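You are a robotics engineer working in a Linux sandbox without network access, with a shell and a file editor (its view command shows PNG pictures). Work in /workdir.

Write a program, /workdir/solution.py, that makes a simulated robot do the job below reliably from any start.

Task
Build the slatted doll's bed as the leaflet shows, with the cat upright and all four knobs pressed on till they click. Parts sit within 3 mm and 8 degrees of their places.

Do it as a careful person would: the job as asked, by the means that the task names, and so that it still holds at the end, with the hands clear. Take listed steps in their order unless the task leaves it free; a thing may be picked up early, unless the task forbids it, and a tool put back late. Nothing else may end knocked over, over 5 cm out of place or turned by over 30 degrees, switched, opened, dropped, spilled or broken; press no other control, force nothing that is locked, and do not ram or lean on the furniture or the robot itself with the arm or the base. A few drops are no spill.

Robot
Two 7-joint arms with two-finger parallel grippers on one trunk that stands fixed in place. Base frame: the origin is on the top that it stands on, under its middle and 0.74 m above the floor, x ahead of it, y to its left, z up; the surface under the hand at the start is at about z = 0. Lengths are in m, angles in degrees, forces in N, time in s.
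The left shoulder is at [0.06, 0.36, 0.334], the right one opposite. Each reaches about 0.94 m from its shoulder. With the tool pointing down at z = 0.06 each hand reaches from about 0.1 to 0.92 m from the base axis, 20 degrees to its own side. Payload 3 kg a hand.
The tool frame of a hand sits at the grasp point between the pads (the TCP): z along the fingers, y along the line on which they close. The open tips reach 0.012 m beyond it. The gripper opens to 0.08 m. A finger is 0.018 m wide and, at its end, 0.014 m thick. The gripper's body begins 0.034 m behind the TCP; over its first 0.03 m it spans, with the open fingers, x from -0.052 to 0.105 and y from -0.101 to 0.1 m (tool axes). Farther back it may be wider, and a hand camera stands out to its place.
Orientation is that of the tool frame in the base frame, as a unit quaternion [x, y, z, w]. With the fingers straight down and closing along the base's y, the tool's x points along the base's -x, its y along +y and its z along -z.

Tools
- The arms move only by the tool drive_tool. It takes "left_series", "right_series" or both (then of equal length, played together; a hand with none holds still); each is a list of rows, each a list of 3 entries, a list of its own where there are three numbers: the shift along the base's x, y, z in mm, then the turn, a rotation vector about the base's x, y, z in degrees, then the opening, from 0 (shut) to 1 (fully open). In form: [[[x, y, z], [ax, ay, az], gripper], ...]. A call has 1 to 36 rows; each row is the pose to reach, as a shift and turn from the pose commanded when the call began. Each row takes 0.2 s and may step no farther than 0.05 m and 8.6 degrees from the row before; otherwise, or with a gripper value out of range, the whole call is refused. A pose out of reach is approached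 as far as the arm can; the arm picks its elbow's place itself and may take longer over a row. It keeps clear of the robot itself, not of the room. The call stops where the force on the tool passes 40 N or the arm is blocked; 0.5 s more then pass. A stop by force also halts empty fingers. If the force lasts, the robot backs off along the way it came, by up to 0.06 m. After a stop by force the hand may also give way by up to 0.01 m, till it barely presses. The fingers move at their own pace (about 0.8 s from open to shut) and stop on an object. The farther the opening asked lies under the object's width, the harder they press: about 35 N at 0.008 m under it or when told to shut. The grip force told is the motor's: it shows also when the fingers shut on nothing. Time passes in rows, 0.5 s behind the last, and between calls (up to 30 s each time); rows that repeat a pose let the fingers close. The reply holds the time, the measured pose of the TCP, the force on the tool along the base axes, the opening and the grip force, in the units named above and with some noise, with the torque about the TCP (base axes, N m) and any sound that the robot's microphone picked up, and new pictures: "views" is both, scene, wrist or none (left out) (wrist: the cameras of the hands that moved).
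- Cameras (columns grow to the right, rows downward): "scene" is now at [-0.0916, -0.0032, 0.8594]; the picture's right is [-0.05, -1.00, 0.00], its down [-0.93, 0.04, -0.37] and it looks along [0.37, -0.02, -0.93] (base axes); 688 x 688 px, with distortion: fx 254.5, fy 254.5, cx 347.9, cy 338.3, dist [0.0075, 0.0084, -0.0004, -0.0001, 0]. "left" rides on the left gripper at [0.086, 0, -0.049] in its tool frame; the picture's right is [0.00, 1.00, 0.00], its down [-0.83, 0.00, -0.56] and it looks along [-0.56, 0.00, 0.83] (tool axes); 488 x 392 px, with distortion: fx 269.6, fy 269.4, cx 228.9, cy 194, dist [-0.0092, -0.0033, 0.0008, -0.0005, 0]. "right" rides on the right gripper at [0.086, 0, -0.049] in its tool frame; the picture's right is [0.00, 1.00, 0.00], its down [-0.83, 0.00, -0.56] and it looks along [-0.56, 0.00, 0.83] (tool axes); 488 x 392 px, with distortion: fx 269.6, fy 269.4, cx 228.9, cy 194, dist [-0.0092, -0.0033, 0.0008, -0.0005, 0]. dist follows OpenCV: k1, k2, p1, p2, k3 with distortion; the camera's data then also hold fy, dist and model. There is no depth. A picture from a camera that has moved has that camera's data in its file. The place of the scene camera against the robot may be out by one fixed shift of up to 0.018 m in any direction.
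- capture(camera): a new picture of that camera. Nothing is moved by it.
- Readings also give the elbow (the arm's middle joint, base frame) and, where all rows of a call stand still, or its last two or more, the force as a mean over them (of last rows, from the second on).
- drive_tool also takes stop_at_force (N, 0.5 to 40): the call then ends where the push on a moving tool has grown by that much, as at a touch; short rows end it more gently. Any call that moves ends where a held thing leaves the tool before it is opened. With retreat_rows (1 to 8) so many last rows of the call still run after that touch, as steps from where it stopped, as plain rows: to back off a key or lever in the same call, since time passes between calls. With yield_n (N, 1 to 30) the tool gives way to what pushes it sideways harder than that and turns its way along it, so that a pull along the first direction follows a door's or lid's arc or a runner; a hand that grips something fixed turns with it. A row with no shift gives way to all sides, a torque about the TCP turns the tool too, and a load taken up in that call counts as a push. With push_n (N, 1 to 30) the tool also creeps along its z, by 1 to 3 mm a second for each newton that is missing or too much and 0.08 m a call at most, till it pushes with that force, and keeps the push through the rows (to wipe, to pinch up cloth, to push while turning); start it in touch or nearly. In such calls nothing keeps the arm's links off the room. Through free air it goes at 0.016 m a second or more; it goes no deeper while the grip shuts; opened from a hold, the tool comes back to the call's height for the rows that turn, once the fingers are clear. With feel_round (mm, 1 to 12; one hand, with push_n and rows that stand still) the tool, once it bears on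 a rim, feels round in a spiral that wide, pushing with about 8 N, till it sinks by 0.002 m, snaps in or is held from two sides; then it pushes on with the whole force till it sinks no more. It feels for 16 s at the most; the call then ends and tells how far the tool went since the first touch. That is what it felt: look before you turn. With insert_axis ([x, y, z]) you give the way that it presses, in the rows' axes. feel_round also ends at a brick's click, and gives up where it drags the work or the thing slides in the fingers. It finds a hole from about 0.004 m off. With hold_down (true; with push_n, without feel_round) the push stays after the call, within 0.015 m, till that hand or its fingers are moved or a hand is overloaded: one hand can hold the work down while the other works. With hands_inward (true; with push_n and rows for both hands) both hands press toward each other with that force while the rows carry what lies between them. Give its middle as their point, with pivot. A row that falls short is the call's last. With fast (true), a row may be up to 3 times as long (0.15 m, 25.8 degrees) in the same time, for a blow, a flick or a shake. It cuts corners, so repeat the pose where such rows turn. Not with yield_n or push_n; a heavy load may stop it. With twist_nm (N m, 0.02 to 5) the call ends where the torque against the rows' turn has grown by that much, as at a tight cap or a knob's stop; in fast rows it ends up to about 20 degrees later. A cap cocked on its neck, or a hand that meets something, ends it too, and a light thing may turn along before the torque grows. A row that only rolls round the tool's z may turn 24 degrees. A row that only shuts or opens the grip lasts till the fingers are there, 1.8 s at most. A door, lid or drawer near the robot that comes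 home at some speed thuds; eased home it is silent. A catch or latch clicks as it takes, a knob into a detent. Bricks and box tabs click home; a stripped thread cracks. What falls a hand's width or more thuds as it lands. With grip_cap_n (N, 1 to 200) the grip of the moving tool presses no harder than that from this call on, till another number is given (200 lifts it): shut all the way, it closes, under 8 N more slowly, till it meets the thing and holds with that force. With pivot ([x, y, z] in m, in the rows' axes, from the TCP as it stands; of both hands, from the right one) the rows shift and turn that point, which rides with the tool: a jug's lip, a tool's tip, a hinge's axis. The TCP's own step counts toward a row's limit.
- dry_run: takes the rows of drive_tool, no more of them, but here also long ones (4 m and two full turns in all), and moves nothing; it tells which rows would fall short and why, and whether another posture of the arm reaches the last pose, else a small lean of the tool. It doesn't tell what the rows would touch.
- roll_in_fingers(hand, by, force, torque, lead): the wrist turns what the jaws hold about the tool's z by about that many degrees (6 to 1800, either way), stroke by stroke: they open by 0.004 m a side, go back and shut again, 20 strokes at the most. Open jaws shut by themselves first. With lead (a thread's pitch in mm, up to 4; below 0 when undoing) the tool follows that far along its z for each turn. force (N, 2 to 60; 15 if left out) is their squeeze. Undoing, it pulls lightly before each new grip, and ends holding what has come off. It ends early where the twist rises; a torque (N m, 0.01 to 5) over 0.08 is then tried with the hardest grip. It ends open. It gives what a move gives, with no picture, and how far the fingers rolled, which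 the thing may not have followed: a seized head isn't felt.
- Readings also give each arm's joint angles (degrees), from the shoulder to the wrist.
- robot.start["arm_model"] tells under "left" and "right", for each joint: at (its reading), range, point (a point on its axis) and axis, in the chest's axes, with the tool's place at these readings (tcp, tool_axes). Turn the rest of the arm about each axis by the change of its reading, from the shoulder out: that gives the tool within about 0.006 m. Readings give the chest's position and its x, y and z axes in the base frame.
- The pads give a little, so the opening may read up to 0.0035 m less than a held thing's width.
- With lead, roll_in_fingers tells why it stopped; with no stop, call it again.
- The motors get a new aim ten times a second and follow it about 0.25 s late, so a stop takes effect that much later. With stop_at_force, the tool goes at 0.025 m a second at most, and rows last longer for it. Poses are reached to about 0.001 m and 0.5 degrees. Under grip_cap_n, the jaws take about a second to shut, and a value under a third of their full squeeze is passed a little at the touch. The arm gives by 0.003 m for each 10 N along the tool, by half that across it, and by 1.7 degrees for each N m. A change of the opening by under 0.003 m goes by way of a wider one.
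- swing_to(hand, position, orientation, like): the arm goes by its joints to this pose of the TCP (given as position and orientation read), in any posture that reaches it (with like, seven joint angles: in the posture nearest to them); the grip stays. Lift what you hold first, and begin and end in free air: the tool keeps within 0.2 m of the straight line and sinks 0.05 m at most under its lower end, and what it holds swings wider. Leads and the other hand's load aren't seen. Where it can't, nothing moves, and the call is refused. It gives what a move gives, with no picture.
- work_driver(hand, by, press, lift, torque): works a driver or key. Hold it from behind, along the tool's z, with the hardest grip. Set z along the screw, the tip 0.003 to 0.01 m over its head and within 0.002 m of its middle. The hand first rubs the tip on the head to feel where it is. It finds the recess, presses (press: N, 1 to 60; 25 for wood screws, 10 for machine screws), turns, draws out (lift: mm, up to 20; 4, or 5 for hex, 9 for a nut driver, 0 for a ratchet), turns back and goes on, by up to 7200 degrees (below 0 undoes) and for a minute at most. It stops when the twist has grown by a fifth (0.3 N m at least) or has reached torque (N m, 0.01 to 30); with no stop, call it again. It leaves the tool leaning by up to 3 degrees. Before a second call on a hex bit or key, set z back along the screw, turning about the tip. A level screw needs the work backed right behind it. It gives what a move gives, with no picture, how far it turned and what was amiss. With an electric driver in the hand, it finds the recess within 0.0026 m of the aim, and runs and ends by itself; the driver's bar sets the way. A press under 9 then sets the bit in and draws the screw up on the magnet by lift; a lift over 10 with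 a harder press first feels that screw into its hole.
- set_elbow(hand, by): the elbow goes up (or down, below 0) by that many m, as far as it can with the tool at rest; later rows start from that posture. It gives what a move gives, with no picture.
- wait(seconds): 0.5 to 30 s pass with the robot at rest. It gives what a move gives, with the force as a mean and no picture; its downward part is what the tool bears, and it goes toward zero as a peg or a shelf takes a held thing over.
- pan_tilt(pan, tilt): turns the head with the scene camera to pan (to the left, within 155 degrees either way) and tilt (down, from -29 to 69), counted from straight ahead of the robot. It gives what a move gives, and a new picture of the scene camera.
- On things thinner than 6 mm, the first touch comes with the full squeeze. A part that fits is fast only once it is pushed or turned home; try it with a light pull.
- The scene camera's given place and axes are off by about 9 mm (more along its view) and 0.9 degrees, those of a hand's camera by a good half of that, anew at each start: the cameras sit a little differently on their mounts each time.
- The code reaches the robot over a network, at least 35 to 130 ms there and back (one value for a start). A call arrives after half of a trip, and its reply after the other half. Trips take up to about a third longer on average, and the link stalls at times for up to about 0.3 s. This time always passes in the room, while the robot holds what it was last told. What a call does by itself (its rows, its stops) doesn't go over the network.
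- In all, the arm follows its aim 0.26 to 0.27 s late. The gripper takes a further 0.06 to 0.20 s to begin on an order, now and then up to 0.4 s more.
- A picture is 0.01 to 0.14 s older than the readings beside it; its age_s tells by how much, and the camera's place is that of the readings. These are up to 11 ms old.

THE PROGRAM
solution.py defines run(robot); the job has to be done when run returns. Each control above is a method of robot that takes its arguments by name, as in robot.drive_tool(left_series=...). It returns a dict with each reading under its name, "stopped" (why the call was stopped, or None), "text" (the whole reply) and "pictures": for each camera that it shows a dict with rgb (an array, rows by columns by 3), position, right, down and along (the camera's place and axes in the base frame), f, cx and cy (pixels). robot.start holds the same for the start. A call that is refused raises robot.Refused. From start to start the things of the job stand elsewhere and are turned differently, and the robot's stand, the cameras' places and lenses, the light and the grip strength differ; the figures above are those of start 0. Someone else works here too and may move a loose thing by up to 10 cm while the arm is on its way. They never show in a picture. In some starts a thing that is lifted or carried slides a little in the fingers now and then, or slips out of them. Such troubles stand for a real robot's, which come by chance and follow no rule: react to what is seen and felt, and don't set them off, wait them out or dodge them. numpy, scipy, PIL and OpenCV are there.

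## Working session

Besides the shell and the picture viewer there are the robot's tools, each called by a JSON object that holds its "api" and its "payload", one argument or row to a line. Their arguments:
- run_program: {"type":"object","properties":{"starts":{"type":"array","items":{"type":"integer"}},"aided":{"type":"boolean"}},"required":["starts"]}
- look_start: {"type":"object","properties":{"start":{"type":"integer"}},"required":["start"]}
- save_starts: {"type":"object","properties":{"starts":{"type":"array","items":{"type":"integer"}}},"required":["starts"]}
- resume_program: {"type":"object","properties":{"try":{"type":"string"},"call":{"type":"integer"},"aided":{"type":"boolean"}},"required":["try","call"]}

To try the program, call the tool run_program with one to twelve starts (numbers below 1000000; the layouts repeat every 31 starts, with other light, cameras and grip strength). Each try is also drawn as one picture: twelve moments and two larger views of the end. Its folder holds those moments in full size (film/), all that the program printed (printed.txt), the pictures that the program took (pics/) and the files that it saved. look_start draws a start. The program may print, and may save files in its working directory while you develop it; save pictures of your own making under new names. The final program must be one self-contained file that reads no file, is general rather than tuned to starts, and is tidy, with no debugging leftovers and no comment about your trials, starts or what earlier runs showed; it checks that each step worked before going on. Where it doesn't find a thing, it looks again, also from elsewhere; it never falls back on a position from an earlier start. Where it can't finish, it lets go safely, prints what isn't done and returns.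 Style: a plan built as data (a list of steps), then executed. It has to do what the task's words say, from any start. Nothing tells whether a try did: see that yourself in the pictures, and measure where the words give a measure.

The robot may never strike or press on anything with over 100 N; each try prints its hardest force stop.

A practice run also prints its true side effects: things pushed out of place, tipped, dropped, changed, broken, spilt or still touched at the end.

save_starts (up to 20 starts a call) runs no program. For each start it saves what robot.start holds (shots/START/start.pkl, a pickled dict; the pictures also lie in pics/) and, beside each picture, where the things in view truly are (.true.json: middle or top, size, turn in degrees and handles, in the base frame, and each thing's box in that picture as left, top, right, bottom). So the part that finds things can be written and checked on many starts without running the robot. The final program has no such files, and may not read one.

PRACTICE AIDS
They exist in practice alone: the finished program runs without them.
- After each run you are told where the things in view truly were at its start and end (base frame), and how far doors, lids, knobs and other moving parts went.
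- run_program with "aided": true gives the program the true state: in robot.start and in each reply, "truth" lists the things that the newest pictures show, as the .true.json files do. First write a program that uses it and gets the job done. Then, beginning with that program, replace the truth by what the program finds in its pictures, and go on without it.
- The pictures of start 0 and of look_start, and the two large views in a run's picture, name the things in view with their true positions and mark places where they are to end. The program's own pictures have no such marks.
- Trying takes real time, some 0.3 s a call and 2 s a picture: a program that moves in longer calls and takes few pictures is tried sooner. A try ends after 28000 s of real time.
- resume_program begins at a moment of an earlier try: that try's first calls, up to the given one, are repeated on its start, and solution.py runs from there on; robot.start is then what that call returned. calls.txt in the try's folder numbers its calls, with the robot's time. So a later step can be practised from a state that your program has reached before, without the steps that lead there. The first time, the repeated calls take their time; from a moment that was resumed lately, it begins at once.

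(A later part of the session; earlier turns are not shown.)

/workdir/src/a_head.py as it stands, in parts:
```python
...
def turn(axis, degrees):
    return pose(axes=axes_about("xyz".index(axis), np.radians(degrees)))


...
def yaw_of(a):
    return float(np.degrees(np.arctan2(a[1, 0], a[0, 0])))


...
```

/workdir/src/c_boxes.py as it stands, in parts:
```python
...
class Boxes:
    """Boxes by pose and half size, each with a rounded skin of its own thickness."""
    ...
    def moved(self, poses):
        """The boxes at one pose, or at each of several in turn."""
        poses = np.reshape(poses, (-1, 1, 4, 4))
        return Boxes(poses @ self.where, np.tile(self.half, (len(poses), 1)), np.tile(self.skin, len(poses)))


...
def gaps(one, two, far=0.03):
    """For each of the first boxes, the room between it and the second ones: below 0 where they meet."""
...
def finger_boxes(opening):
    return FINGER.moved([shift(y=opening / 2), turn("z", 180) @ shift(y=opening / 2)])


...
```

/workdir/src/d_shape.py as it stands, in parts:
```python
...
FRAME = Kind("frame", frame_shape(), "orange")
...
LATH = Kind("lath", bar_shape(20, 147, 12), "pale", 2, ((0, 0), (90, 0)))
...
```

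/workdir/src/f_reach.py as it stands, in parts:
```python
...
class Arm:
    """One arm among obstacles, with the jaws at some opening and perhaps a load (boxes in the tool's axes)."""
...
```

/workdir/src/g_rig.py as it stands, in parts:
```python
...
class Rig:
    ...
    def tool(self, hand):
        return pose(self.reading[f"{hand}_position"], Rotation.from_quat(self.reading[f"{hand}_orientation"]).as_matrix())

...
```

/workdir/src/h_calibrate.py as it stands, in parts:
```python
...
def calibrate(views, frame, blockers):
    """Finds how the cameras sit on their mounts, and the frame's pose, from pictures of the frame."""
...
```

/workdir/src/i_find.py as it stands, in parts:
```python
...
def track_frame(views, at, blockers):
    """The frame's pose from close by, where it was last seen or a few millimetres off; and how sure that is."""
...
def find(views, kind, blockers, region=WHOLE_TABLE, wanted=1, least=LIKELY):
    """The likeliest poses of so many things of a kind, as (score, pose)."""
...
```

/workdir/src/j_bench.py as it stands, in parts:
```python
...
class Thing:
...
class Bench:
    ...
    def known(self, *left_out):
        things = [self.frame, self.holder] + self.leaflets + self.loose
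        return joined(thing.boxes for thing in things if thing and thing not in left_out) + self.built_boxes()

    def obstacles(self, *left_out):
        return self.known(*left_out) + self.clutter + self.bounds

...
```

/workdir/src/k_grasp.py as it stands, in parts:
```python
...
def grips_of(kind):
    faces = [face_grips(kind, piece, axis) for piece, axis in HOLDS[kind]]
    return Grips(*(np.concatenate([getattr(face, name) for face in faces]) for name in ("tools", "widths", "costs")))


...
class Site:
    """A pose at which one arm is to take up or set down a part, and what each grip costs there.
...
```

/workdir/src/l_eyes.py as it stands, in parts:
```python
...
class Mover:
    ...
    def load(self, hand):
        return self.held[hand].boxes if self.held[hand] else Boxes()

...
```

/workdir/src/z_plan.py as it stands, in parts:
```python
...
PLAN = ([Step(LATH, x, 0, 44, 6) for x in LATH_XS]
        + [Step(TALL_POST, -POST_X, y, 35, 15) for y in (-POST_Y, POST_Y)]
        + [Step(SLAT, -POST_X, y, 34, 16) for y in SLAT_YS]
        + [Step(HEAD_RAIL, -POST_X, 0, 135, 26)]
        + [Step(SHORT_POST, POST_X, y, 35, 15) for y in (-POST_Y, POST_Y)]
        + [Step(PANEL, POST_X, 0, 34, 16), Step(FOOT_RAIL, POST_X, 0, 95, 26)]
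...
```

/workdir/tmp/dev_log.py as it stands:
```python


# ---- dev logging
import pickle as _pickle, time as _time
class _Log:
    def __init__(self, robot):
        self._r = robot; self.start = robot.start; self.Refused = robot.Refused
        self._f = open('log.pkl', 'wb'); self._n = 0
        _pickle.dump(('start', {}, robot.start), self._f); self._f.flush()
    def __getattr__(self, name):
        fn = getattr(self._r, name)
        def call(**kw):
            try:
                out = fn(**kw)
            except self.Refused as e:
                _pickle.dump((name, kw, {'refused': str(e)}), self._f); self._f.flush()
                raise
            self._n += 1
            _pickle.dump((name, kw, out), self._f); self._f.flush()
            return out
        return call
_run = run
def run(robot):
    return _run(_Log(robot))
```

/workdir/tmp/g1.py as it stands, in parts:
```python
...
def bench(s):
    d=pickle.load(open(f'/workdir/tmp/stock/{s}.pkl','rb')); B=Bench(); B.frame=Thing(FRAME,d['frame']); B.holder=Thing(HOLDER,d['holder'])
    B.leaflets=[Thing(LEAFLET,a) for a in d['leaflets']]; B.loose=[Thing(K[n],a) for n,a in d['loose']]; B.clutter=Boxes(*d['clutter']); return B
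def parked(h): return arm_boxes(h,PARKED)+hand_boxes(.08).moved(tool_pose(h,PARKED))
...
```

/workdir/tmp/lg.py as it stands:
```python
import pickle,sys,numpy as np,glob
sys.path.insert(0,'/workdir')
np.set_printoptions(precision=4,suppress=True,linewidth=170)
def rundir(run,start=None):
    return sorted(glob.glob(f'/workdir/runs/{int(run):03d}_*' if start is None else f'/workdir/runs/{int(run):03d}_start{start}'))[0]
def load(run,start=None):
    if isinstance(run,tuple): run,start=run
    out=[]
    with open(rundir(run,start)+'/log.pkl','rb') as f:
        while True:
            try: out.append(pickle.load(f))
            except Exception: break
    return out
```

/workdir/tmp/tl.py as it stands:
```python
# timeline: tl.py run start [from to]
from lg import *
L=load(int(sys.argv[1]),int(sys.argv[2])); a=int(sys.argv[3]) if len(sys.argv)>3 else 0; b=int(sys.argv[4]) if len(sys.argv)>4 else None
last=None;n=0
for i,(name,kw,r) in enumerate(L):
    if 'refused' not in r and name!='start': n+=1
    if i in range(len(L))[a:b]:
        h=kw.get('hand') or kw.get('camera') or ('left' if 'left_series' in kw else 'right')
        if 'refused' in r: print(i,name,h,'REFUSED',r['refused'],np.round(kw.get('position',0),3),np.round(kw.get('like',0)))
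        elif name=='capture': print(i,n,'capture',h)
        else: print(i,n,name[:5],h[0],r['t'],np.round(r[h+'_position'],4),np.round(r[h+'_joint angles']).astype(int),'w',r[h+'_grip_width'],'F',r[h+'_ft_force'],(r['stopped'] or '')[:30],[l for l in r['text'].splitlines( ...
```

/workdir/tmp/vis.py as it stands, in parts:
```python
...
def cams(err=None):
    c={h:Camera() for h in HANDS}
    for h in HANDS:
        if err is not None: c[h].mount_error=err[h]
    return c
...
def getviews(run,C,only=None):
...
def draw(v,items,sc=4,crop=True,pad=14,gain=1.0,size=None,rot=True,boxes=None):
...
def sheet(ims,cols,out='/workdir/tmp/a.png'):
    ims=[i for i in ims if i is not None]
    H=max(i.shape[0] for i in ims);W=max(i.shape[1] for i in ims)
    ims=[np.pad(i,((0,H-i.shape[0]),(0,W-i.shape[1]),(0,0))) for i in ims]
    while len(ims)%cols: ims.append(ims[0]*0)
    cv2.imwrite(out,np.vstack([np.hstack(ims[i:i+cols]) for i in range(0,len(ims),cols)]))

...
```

{"api": "run_program", "payload": {
  "starts": [0,4,5,6],
  "aided": true
}}

```text
start 0: the program ran to its end; ended at 198 s after 111 calls; force stops 0; side effects: none; picture: runs/019_start0/film.png
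truly, at the start (base frame, m): doll bed frame middle [0.315, 0.071, 0.025], turned -93.0 degrees; bed lath middle [0.301, -0.094, 0.006], turned -90.0 degrees; bed lath middle [0.286, -0.163, 0.006], turned -95.0 degrees; bed lath middle [0.305, -0.217, 0.006], turned -90.0 degrees; bed lath middle [0.129, -0.014, 0.006], turned 0.0 degrees; bed lath middle [0.146, -0.214, 0.006], turned 174.0 degrees; headboard slat middle [0.346, 0.407, 0.06], turned -85.0 degrees; headboard slat middle [0.35, 0.356, 0.06], turned -85.0 degrees; headboard slat middle [0.354, 0.304, 0.06], turned -85.0 degrees; headboard slat middle [0.358, 0.252, 0.06], turned -85.0 degrees; footboard panel middle [0.29, 0.327, 0.04], turned -85.0 degrees; tall bed post middle [0.407, 0.412, 0.069], turned -85.0 degrees; tall bed post middle [0.412, 0.361, 0.069], turned -85.0 degrees; head rail middle [0.425, -0.178, 0.008], turned -170.0 degrees; short bed post middle [0.474, 0.4, 0.043], turned -10.0 degrees; short bed post middle [0.187, 0.266, 0.043], turned -83.0 degrees
truly, at the end (base frame, m): doll bed frame middle [0.316, 0.072, 0.025], turned -93.0 degrees; bed lath middle [0.32, 0.153, 0.05], turned -93.0 degrees; bed lath middle [0.318, 0.113, 0.05], turned 87.0 degrees; bed lath middle [0.316, 0.073, 0.05], turned 87.0 degrees; bed lath middle [0.129, -0.014, 0.006], turned 0.0 degrees; bed lath middle [0.146, -0.214, 0.006], turned 174.0 degrees; head rail middle [0.425, -0.178, 0.008], turned -170.0 degrees; short bed post middle [0.187, 0.266, 0.043], turned -83.0 degrees; foot rail middle [0.494, -0.35, 0.008], turned -2.0 degrees; flat knob middle [0.571, -0.154, 0.009], turned -101.0 degrees; flat knob middle [0.363, -0.272, 0.009], turned -165.0 degrees; half tile middle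 [0.245, -0.43, 0.015], turned -90.0 degrees; bamboo tile middle [0.297, -0.43, 0.015], turned -91.0 degrees; bamboo tile middle [0.349, -0.43, 0.015], turned -85.0 degrees; bamboo tile middle [0.245, -0.52, 0.015], turned -84.0 degrees; half tile middle [0.401, -0.43, 0.015], turned -85.0 degrees
calibrated 0.96 8 82.4
{}
lath(-80, 0) r 82  seen 0.60 [-0.6 -0.5] 0.1 | held 0.77 [-2.2 -0.3  1.9] [ 0.  -0.9 -0.1] frame 0.94 [0.1 0.1] 0.01 > [ 0.8 -0.   5.2] > [-0.9  0.  -0.1] | check 0.93 [ 0.7 -0.5 -3.7]
lath(-40, 0) l 128  seen 0.66 [-0.1 -1. ] 0.1 | held 0.87 [-0.6  0.1  1.5] [ 0.  -0.8  0.1] frame 0.86 [-0.2 -0.1] 0.07 > [0.7 1.4 1.3] | check 0.95 [-0.3  1.  -4.3]
lath(0, 0) l 161  seen 0.60 [-0.1 -2.2] 0.0 | held 0.91 [-0.9  0.5  2.7] [-0.  -0.3  0.1] frame 0.95 [0.3 1. ] 0.05 > [ 0.4  0.3 -0.3] | check 0.86 [ 0.3 -0.1 -3.8]
lath(40, 0) l 189
TROUBLE lath at (40, 0) Trouble('the left arm did not get there (None)')
t 198.2

start 4: the program ran to its end; ended at 477 s after 287 calls; force stops 0; side effects: db slat2 is still touched; picture: runs/019_start4/film.png
truly, at the start (base frame, m): doll bed frame middle [0.329, -0.045, 0.025], turned -92.0 degrees; bed lath middle [0.307, -0.255, 0.006], turned -88.0 degrees; bed lath middle [0.299, -0.337, 0.006], turned 93.0 degrees; bed lath middle [0.083, -0.19, 0.006], turned -32.0 degrees; bed lath middle [0.31, -0.478, 0.006], turned 89.0 degrees; bed lath middle [0.315, -0.403, 0.006], turned -84.0 degrees; headboard slat middle [0.257, 0.356, 0.06], turned -98.0 degrees; headboard slat middle [0.251, 0.304, 0.06], turned -98.0 degrees; headboard slat middle [0.244, 0.253, 0.06], turned -98.0 degrees; headboard slat middle [0.237, 0.201, 0.06], turned -98.0 degrees; footboard panel middle [0.186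, 0.289, 0.04], turned -98.0 degrees; tall bed post middle [0.319, 0.348, 0.069], turned -98.0 degrees; tall bed post middle [0.312, 0.296, 0.069], turned -98.0 degrees; head rail middle [0.434, -0.324, 0.008], turned -10.0 degrees; short bed post middle [0.483, 0.314, 0.043], turned 42.0 degrees; short bed post middle [0.207, 0.14, 0.043], turned -154.0 degrees
truly, at the end (base frame, m): doll bed frame middle [0.33, 0.008, 0.025], turned -92.0 degrees; bed lath middle [0.333, 0.088, 0.05], turned 88.0 degrees; bed lath middle [0.332, 0.048, 0.05], turned 88.0 degrees; bed lath middle [0.329, 0.008, 0.05], turned -92.0 degrees; bed lath middle [0.323, -0.072, 0.053], turned 88.0 degrees; bed lath middle [0.328, -0.032, 0.05], turned -92.0 degrees; headboard slat middle [0.257, 0.356, 0.06], turned -98.0 degrees; headboard slat middle [0.251, 0.304, 0.06], turned -98.0 degrees; headboard slat middle [0.323, 0.126, 0.115], turned 88.0 degrees; headboard slat middle [0.294, 0.126, 0.088], turned 88.0 degrees; footboard panel middle [0.186, 0.289, 0.04], turned -98.0 degrees; tall bed post middle [0.407, 0.122, 0.098], turned -93.0 degrees; tall bed post middle [0.262, 0.128, 0.098], turned 177.0 degrees; head rail middle [0.434, -0.324, 0.008], turned -10.0 degrees; short bed post middle [0.483, 0.314, 0.043], turned 42.0 degrees; short bed post middle [0.207, 0.14, 0.043], turned -154.0 degrees
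 [ 1.7 -1.3] 0.0 | held 0.83 [0.1 0.5 0.2] [-0.  -0.3  0.1] frame 0.27 [-0.2  9.6] 1.67
 the frame is not where it was
 | held 0.77 [-0.7  0.1  1.7] [-0.  -1.4 -0.1] frame 0.95 [0.2 0.4] 0.05 > [-0.   0.1  0.7] | check 0.86 [ 4.7 -0.2 -3.4]
lath(-40, 0) l 141  seen 0.57 [-0.7 -1. ] 0.1 | held 0.82 [-0.3 -0.1  3.5] [ 0.  -0.5 -0.1] frame 0.99 [-0.2  0.6] 0.06 > [-0.9  0.9  2.9] > [-1.2 -0.8 -0.9] | check 0.89 [ 0.4 -0.2 -0.8]
lath(0, 0) l 167  seen 0.67 [ 0.3 -0.2] 0.1 | held 0.86 [-0.   0.5 -0.2] [-0.  -0.4  0.1] frame 0.90 [ 0.2 -1.3] 0.04 > [ 0.8 -0.2  4.7] > [-0.6  0.3 -0.3] | check 0.72 [-2.9 -0.2 -2.5]
lath(40, 0) r 196  seen 0.65 [ 1.4 -0.3] 0.0 | held 0.61 [-0.8  0.2  3.9] [-0.  -0.3 -0.1] frame 0.86 [0.1 0.5] 0.03 > [-0.9  0.3 -0.5] | check 0.76 [ 0.5 -0.1 -0.5]
lath(80, 0) r 235  seen 0.64 [-1.4  0.1] 0.0 | held 0.91 [-0.4  0.1  0.4] [-0.  -0.1 -0.1] frame 1.00 [-0.2  0.5] 0.07 > [-0.9  0.6  5.5] > [0.4 0.6 5.5] > [-0.1 -0.5  5.1] > [0.  0.3 5.3] > [0.2 0.2 5.5] | held 0.84 [-1.2  0.3  0.4] [-0.  -0.4  0. ] frame 0.99 [ 0.1 -0.1] 0.01 > [-0.2  0.1  5.1] > [0.5 0.2 5.7] > [0.1 0.2 5.4] > [-0.  -0.2  5.4] > [ 0.5 -0.8  5.7] | held 0.97 [-5.2 -0.2  3.2] [ 0. -1.  0.] frame 0.99 [-0.1 -0.1] 0.01 > [-0.4 -0.2  2.2] > [-0.2 -0.3  2.4] > [-0.4 -0.   2.6] > [0.5 0.5 3.7] > [-0.3 -0.6 -1.6] | check 0.80 [ 4.  -0.5 -1.5]
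tall post(-117, -72) r 311  seen 0.73 [ 0.2 -0.2] 1.0 | held 0.77 [-0.7  0.6  0.7] [-0.2 -0.1  0.1] frame 0.97 [-1.2 -0.1] 0.27 > [0.2 0.1 0.2] | check 0.90 [-0.3  1.8 -2.3]
tall post(-117, 72) r 338  seen 0.72 [-0.  -0.3] 3.0 | held 0.71 [-0.7  0.1  0.3] [ 0.1 -0.2 -0. ] frame 0.94 [ 1.2 -0.2] 0.38 > [ 0.2 -0.2 13.6] > [ 0.4 -0.1  0.3] | check 0.90 [ 0.   0.4 -0. ]
slat(-117, -40) r 366  seen 0.55 [-2.1  0.8] 4.0 | held 0.80 [-2.8  0.6  0.9] [-0.1 -1.3  0. ] frame 0.96 [-0.3  0. ] 0.01 > [-0.3 -0.5 -0.9] | check 0.90 [-1.1 -0.5  0.2]
slat(-117, -14) r 399  seen 0.74 [ 2.2 -1.7] 0.8 | held 0.71 [-0.6  0.2  0. ] [0.  0.2 0. ] frame 0.87 [0.1 0.5] 0.03 > [-1.3  0.  14.5] > [-1.1  0.3 14.8] > [-0.9 -0.9 14.8] > [-1.1  0.3 14.9] > [ 0.7 -0.4 16. ] | held 0.39 [ 4.5  0.1 -0.2] [0.  4.4 0. ] frame 0.83 [ 0.2 -0. ] 0.01 > [ 0.4  0.9 16. ] > [-1.3  0.1 14.5] > [-0.8  0.7 15. ] > [-0.1 -0.3 15.5] > [-0.3  0.6 15.4] | held 0.40 [0.2 0.1 0. ] [ 0.  -0.1  0. ] frame 0.90 [-0.1 -0.1] 0.03 > [ 0.8 -0.4 16. ] > [-1.   0.5 14.5] > [-0.4 -0.3 15.4] > [-0.5  0.9 15.3] > [ 0.8 -0.4 15.9]
TROUBLE slat at (-117, -14) Trouble('the part would not go in')
t 477.4

start 5: the program ran to its end; ended at 200 s after 118 calls; force stops 0; side effects: none; picture: runs/019_start5/film.png
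truly, at the start (base frame, m): doll bed frame middle [0.246, -0.045, 0.025], turned -90.0 degrees; bed lath middle [0.277, -0.216, 0.006], turned -87.0 degrees; bed lath middle [0.229, -0.365, 0.006], turned -100.0 degrees; bed lath middle [0.295, -0.307, 0.006], turned -98.0 degrees; bed lath middle [0.354, -0.46, 0.006], turned -86.0 degrees; bed lath middle [0.305, -0.419, 0.006], turned -90.0 degrees; headboard slat middle [0.393, 0.359, 0.06], turned -86.0 degrees; headboard slat middle [0.397, 0.307, 0.06], turned -86.0 degrees; headboard slat middle [0.401, 0.255, 0.06], turned -86.0 degrees; headboard slat middle [0.405, 0.204, 0.06], turned -86.0 degrees; footboard panel middle [0.337, 0.28, 0.04], turned -86.0 degrees; tall bed post middle [0.455, 0.364, 0.069], turned -86.0 degrees; tall bed post middle [0.459, 0.312, 0.069], turned -86.0 degrees; head rail middle [0.43, -0.323, 0.008], turned -5.0 degrees; short bed post middle [0.401, -0.123, 0.043], turned 3.0 degrees; short bed post middle [0.24, 0.292, 0.011], turned -90.0 degrees
truly, at the end (base frame, m): doll bed frame middle [0.246, -0.045, 0.025], turned -90.0 degrees; bed lath middle [0.246, 0.035, 0.05], turned -90.0 degrees; bed lath middle [0.229, -0.365, 0.006], turned -100.0 degrees; bed lath middle [0.245, -0.005, 0.05], turned -90.0 degrees; bed lath middle [0.245, -0.046, 0.05], turned 90.0 degrees; bed lath middle [0.305, -0.419, 0.006], turned -90.0 degrees; headboard slat middle [0.397, 0.307, 0.06], turned -86.0 degrees; headboard slat middle [0.401, 0.255, 0.06], turned -86.0 degrees; headboard slat middle [0.405, 0.204, 0.06], turned -86.0 degrees; footboard panel middle [0.337, 0.28, 0.04], turned -86.0 degrees; head rail middle [0.43, -0.323, 0.008], turned -5.0 degrees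; short bed post middle [0.401, -0.123, 0.043], turned 3.0 degrees; short bed post middle [0.24, 0.292, 0.011], turned -90.0 degrees; foot rail middle [0.537, -0.34, 0.008], turned -174.0 degrees; ball knob middle [0.475, -0.115, 0.017], turned 139.0 degrees; ball knob middle [0.404, -0.029, 0.017], turned 69.0 degrees
calibrated 0.98 8 77.6
{}
lath(-80, 0) l 78  seen 0.66 [-0.1  0. ] 0.0 | held 0.83 [-0.3 -0.1 -0. ] [ 0.  -0.3 -0. ] frame 0.98 [0.  0.2] 0.02 > [-0.1 -0.3 -0.1] | check 0.83 [-0.2 -0.3 -0.2]
lath(-40, 0) l 112  seen 0.73 [-0.1  0.1] 0.2 | held 0.96 [ 0.6 -0.2  0.3] [0. 0. 0.] frame 0.98 [ 0.2 -0.2] 0.04 > [0.5 0.  0. ] | check 0.90 [-0.1 -0.2  0.6]
lath(0, 0) r 140  seen 0.61 [-1.5  0.3] 0.0 | held 0.80 [-0.   0.2  0.3] [-0.  -0.2 -0.1] frame 0.91 [ 0.  -0.2] 0.1 > [-0.1  0.3  3. ] > [ 1.1 -0.   2. ] > [0.9 0.3 2.5] > [-0.3 -0.4  3. ] > [ 1.3 -0.7 -0.2] | check 0.75 [ 0.4 -0.9 -0.2]
lath(40, 0) l 182
TROUBLE lath at (40, 0) Trouble('the left arm did not get there (it fell short)')
t 199.7

start 6: the program ran to its end; ended at 131 s after 65 calls; force stops 0; side effects: db lath3 is still touched; picture: runs/019_start6/film.png
truly, at the start (base frame, m): doll bed frame middle [0.315, -0.13, 0.025], turned -90.0 degrees; bed lath middle [0.049, -0.213, 0.006], turned -7.0 degrees; bed lath middle [0.317, -0.374, 0.006], turned -92.0 degrees; bed lath middle [0.311, -0.417, 0.006], turned -88.0 degrees; bed lath middle [0.255, -0.469, 0.006], turned -89.0 degrees; bed lath middle [0.235, -0.547, 0.006], turned -80.0 degrees; headboard slat middle [0.328, 0.238, 0.06], turned -82.0 degrees; headboard slat middle [0.335, 0.186, 0.06], turned -82.0 degrees; headboard slat middle [0.343, 0.135, 0.06], turned -82.0 degrees; headboard slat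 middle [0.35, 0.083, 0.06], turned -82.0 degrees; footboard panel middle [0.277, 0.154, 0.04], turned -82.0 degrees; tall bed post middle [0.389, 0.247, 0.069], turned -82.0 degrees; tall bed post middle [0.396, 0.195, 0.069], turned -82.0 degrees; head rail middle [0.439, -0.346, 0.008], turned 180.0 degrees; short bed post middle [0.123, -0.006, 0.043], turned -100.0 degrees; short bed post middle [0.181, -0.088, 0.043], turned -92.0 degrees
truly, at the end (base frame, m): doll bed frame middle [0.315, -0.13, 0.025], turned -90.0 degrees; bed lath middle [0.049, -0.213, 0.006], turned -7.0 degrees; bed lath middle [0.317, -0.374, 0.006], turned -92.0 degrees; bed lath middle [0.311, -0.417, 0.006], turned -88.0 degrees; bed lath middle [0.38, -0.056, 0.129], turned 71.0 degrees; bed lath middle [0.235, -0.547, 0.006], turned -80.0 degrees; headboard slat middle [0.328, 0.238, 0.06], turned -82.0 degrees; headboard slat middle [0.335, 0.186, 0.06], turned -82.0 degrees; headboard slat middle [0.343, 0.135, 0.06], turned -82.0 degrees; headboard slat middle [0.35, 0.083, 0.06], turned -82.0 degrees; footboard panel middle [0.277, 0.154, 0.04], turned -82.0 degrees; tall bed post middle [0.389, 0.247, 0.069], turned -82.0 degrees; tall bed post middle [0.396, 0.195, 0.069], turned -82.0 degrees; head rail middle [0.439, -0.346, 0.008], turned 180.0 degrees; short bed post middle [0.123, -0.006, 0.043], turned -100.0 degrees; short bed post middle [0.181, -0.088, 0.043], turned -92.0 degrees
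calibrated 0.99 8 81.9
{}
lath(-80, 0) r 82  seen 0.50 [-0. -1.] 0.0
TROUBLE lath at (-80, 0) Trouble('the right arm did not get there (it fell short)')
t 130.6
```

```bash
cd /workdir/tmp && cat >> vis.py <<'E'
def calibrated(run):
    """views of a full run with cameras calibrated as in the run"""
    C=cams(); V=getviews(run,C); n=next(i for i,v in enumerate(V) if v.r[v.name+'_grip_width']<.07 or i==len(V)-1)
    S=V[:n]; F=find([v for v in S if v.nominal[2,3]>.38][:11],FRAME,Boxes(),least=.2)[0][1]; F=calibrate(S[:11],F,Boxes())[0]; F=calibrate(S,F,Boxes())[0]
    F=max((track_frame(S[-6:],a,Boxes()) for a in (F,F@turn('z',180))),key=lambda f:f[1])[0]; F=calibrate(S,F,Boxes())[0]
    return V,F,n
E
python - <<'E'
from vis import *
C=cams(); V=getviews((19,4),C)
print([(i,v.call,v.name[0],round(v.r['t']),round(v.r[v.name+'_grip_width']*1e3)) for i,v in enumerate(V) if i>18])
L=load(19,4)
def tr(v,name):
    return [(t['centre'],t['yaw'],t['tilt']) for t in L[v.call][2]['truth'] if name in t['name'] and np.linalg.norm(np.array(t['centre'])-v.tool[:3,3])<.08]
ids=[i for i,v in enumerate(V) if 235<v.r['t']<300][:5]+[i for i,v in enumerate(V) if v.r['t']>399][:5]
for i in ids: print(i,V[i].tool[:3,3].round(4),round(yaw_of(V[i].tool),1),tr(V[i],'lath' if i<ids[5] else 'slat'))
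sheet([draw(V[i],[],sc=1,crop=False,gain=1.2)[:,100:400] for i in ids],5)
im=cv2.imread('a.png'); cv2.imwrite('a.png',cv2.resize(im,None,fx=1.3,fy=1.3,interpolation=cv2.INTER_CUBIC))
E
```

```text
[(19, 51, 'l', 106, 36), (20, 55, 'l', 110, 19), (21, 59, 'l', 117, 19), (22, 61, 'l', 122, 19), (23, 63, 'l', 127, 19), (24, 65, 'l', 133, 19), (25, 71, 'l', 141, 23), (26, 74, 'l', 146, 36), (27, 78, 'l', 151, 19), (28, 81, 'l', 156, 19), (29, 89, 'l', 167, 25), (30, 93, 'l', 173, 36), (31, 97, 'l', 178, 19), (32, 101, 'l', 184, 19), (33, 109, 'l', 196, 25), (34, 117, 'r', 212, 36), (35, 121, 'r', 217, 19), (36, 125, 'r', 226, 19), (37, 131, 'r', 235, 24), (38, 134, 'r', 240, 36), (39, 138, 'r', 244, 19), (40, 141, 'r', 249, 19), (41, 155, 'r', 270, 19), (42, 169, 'r', 290, 19), (43, 183, 'r', 311, 25), (44, 186, 'r', 317, 32), (45, 190, 'r', 323, 21), (46, 193, 'r', 328, 21), (47, 199, 'r', 338, 38), (48, 201, 'r', 342, 38), (49, 205, 'r', 347, 21), (50, 208, 'r', 351, 21), (51, 216, 'r', 366, 38), (52, 219, 'r', 373, 24), (53, 223, 'r', 378, 8), (54, 228, 'r', 388, 8), (55, 234, 'r', 399, 24), (56, 238, 'r', 403, 24), (57, 242, 'r', 409, 8), (58, 246, 'r', 417, 8), (59, 260, 'r', 437, 8), (60, 274, 'r', 457, 8)]
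38 [ 0.3737 -0.4787  0.0589] 179.2 []
39 [ 0.3721 -0.4774  0.0188] 179.2 [([0.31, -0.477, 0.006], 90.0, 0)]
40 [ 0.3902 -0.0748  0.0864] 177.7 [([0.328, -0.073, 0.073], 88.0, 0)]
41 [ 0.3908 -0.0744  0.0813] 177.7 [([0.329, -0.072, 0.068], 88.0, 0)]
42 [ 0.39   -0.0748  0.0808] 177.7 [([0.328, -0.072, 0.068], 88.0, 0)]
56 [0.2439 0.2539 0.1438] -6.7 []
57 [0.2458 0.2525 0.0884] -7.5 [([0.251, 0.304, 0.06], -98.0, 0), ([0.244, 0.253, 0.06], -98.0, 0)]
58 [0.3208 0.1246 0.1721] 177.9 [([0.323, 0.124, 0.143], 88.0, 0)]
59 [0.3214 0.1253 0.1445] 177.8 [([0.323, 0.125, 0.115], 88.0, 0), ([0.294, 0.126, 0.088], 88.0, 0)]
60 [0.3206 0.1255 0.1438] 177.9 [([0.323, 0.125, 0.115], 88.0, 0), ([0.294, 0.126, 0.088], 88.0, 0)]
```

View /workdir/tmp/a.png

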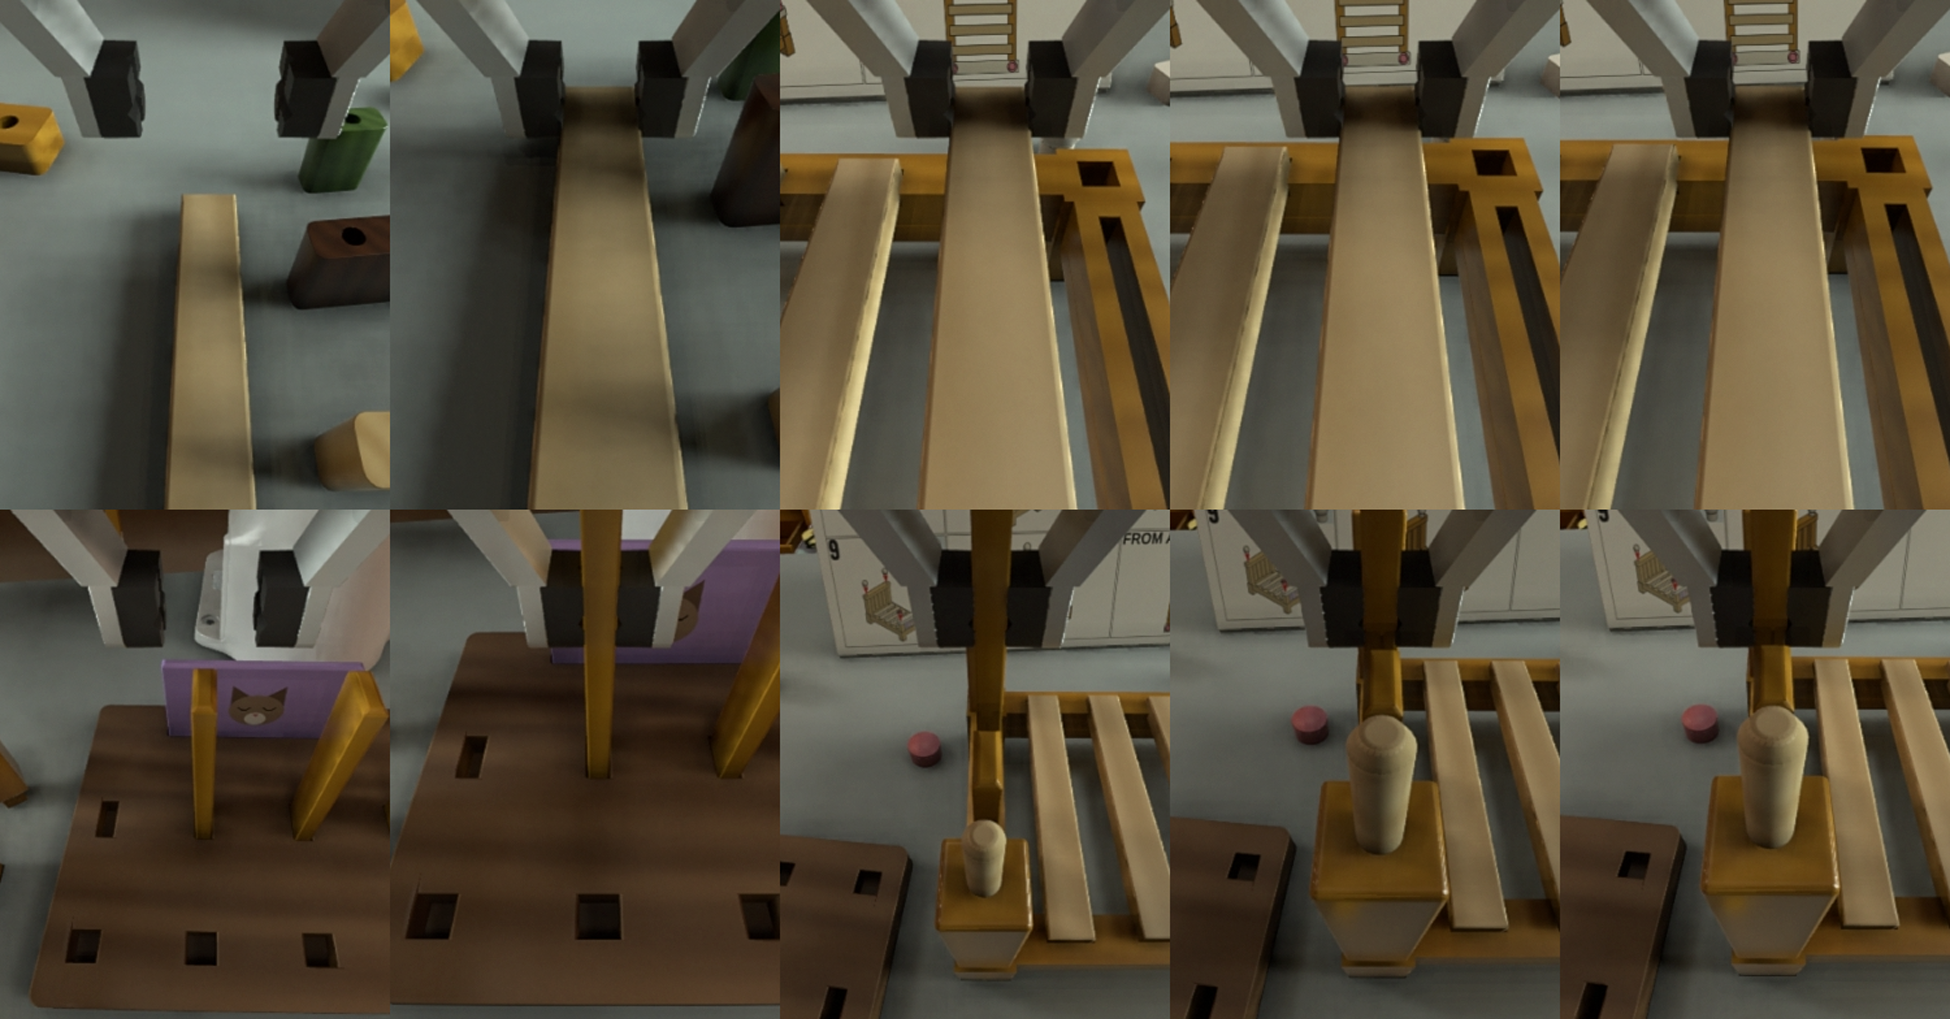

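```bash
cd /workdir/tmp && for s in 0 5 6; do python tl.py 19 $s -5 | cut -c1-210; python - <<E
from lg import *
print([l for l in load(19,$s)[-1][2]['text'].splitlines() if 'short' in l])
E
done; python - <<'E'
from g1 import *
B=bench(4); B.built=[Thing(s.kind,s.seat) for s in PLAN[:4]]; G=grips_of(LATH)
S=Site(Arm('right',B.obstacles(),parked('left')),LATH,B.frame.at@PLAN[4].seat,G,.018)
i=np.nonzero((G.tools[:,2,2]<-.99)&(np.abs(G.tools[:,1,3])<.009)&(G.widths>.019)&(G.tools[:,2,3]>.0165))[0]
for k in i:
    T=S.tools[k,0]; print(G.tools[k,:3,3]*1e3,G.costs[k].round(1),S.costs[k],gaps(finger_boxes(.0244).moved(T),B.known())*1e3)
E
```

```text
107 107 capture left
108 108 drive l 190.8 [0.3145 0.0718 0.092 ] [  54    4   -5  159    1   17 -136] w 0.036 F [0.0, -0.1, -0.1]  
109 swing_to left REFUSED it found no way there; nothing moved [ 0.147 -0.207  0.057] [ 83.  31.  -1. 121.   2.  28. -16.]
110 109 drive l 195.6 [ 0.2343 -0.124   0.0716] [ 79  22  -8 134   6  24 -59] w 0.036 F [-0.4, 0.3, 0.0]  
111 110 drive l 198.2 [ 0.1561 -0.2027  0.0582] [ 91  31 -10 122  10  28 -25] w 0.036 F [-0.1, -0.2, -0.8]  
['left hand out of reach, approached as far as the arm can: row 10 (row 10: the arm would meet the other arm; short by 0.008 m and 2.0 degrees)']
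114 113 swing r 188.8 [ 0.2654 -0.6536  0.5155] [-54 -35  -1 125   0  90 -44] w 0.025 F [0.0, -0.9, 0.4]  
115 114 swing l 191.3 [0.5612 0.2814 0.5773] [  9 -20   0 110   0  70 -76] w 0.0362 F [0.7, 0.2, 0.5]  
116 115 swing l 193.2 [ 0.5631 -0.1092  0.3669] [ 37  18   8  92  -6  61 -91] w 0.0362 F [-0.5, 0.5, 0.2]  
117 swing_to left REFUSED it found no way there; nothing moved [ 0.229 -0.365  0.057] [  71.   56.    8.   74.   -8.   51. -109.]
118 116 drive l 199.7 [ 0.2801 -0.3512  0.0966] [ 31  83  76  72 -79  79 -83] w 0.0362 F [-0.6, -0.5, 0.2]  
['left hand out of reach, approached as far as the arm can: row 18 (row 18: the arm would meet the other arm; short by 0.009 m and 1.0 degrees)']
61 60 drive r 119.8 [ 0.4369 -0.2948  0.0924] [  62   26  -55  137 -145  -19   71] w 0.019 F [-0.2, 0.3, 0.4]  
62 swing_to right REFUSED it found no way there; nothing moved [ 0.315 -0.05   0.146] [  45.   -4.    6.  156.    1.   28. -130.]
63 61 drive r 124.6 [ 0.4499 -0.1107  0.107 ] [  75   25  -46  130 -142  -13   57] w 0.019 F [-0.3, -0.3, -0.2]  
64 62 drive r 129.4 [ 0.3901 -0.0567  0.1404] [  89   30  -50  120 -156  -33   49] w 0.019 F [-0.3, 0.3, 0.1]  
65 63 drive r 130.6 [ 0.3781 -0.0564  0.142 ] [  83   26  -42  120 -164  -33   52] w 0.019 F [-0.1, -0.5, -0.4]  
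['right hand out of reach, approached as far as the arm can: row 3 (row 3: joint 5, 6 at its end (1 is at the shoulder); short by 0.006 m and 3.0 degrees)']
[ 0. -8. 17.] 2.2 [0.5 0.5] [ 0.3 30.   0.9  3.3 27.   0.8]
[ 0.  -8.  18.5] 2.9 [0.5 0.5] [ 0.6 30.   2.4  3.3 28.5  1.3]
[ 0. -0. 17.] 1.4 [0.5 0.5] [ 0.3 30.   0.9  3.3 27.   0.8]
[ 0.  -0.  18.5] 2.1 [0.5 0.5] [ 0.6 30.   2.4  3.3 28.5  1.3]
[ 0.  8. 17.] 2.2 [0.5 0.5] [ 0.3 30.   0.9  3.3 27.   0.8]
[ 0.   8.  18.5] 2.9 [0.5 0.5] [ 0.6 30.   2.4  3.3 28.5  1.3]
```

```bash
cd /workdir && cat build.sh && wc -l src/* && ls tmp | head -100 && ls runs | tail -20
```

```text
#!/bin/bash
# usage: build.sh exp FILE | dev [FILE] | final
cd /workdir
case $1 in
 exp) cat src/[a-y]_*.py $2 tmp/dev_log.py > solution.py;;
 dev) cat src/[a-z]_*.py $2 tmp/dev_log.py > solution.py;;
 final) cat src/[a-z]_*.py | grep -v '#DEV$' > solution.py;;
esac
python -m py_compile solution.py && wc -l solution.py
   90 src/a_head.py
   73 src/b_kin.py
  133 src/c_boxes.py
  189 src/d_shape.py
  206 src/e_view.py
  107 src/f_reach.py
  106 src/g_rig.py
   52 src/h_calibrate.py
  197 src/i_find.py
  109 src/j_bench.py
  150 src/k_grasp.py
  111 src/l_eyes.py
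  174 src/m_build.py
   22 src/z_plan.py
 1719 total
a.png
b.png
b0.png
b8.png
ba0.py
ba1.py
ba2.py
ba3.py
c1.py
c2.py
c3.py
c4.py
c5.py
cal.pkl
col.pkl
dev_log.py
dims.py
dims2.py
e1.py
e2.py
e3.py
e4.py
e5.py
e6.py
e7.py
e8.py
e9.py
exp_base.py
f1.py
f2.py
f3.py
f4.py
f5.py
f6.py
f6a.txt
f6b.txt
g1.py
k1.py
k2.py
k3.py
k4.py
k5.py
k6.py
k7.py
k8.py
lg.py
ls.py
ls2.py
mont.py
o0.png
o1.png
o2.png
ortho.py
r1.py
s1.py
state7.pkl
stock
stock0.pkl
stock8.pkl
tl.py
v1.py
vis.py
world.pkl
x0.npy
015_start1
015_start10
015_start11
015_start13
015_start2
015_start3
015_start4
015_start5
015_start6
015_start7
015_start8
015_start9
016_start0
016_start4
017_start4
018_start4
019_start0
019_start4
019_start5
019_start6
```

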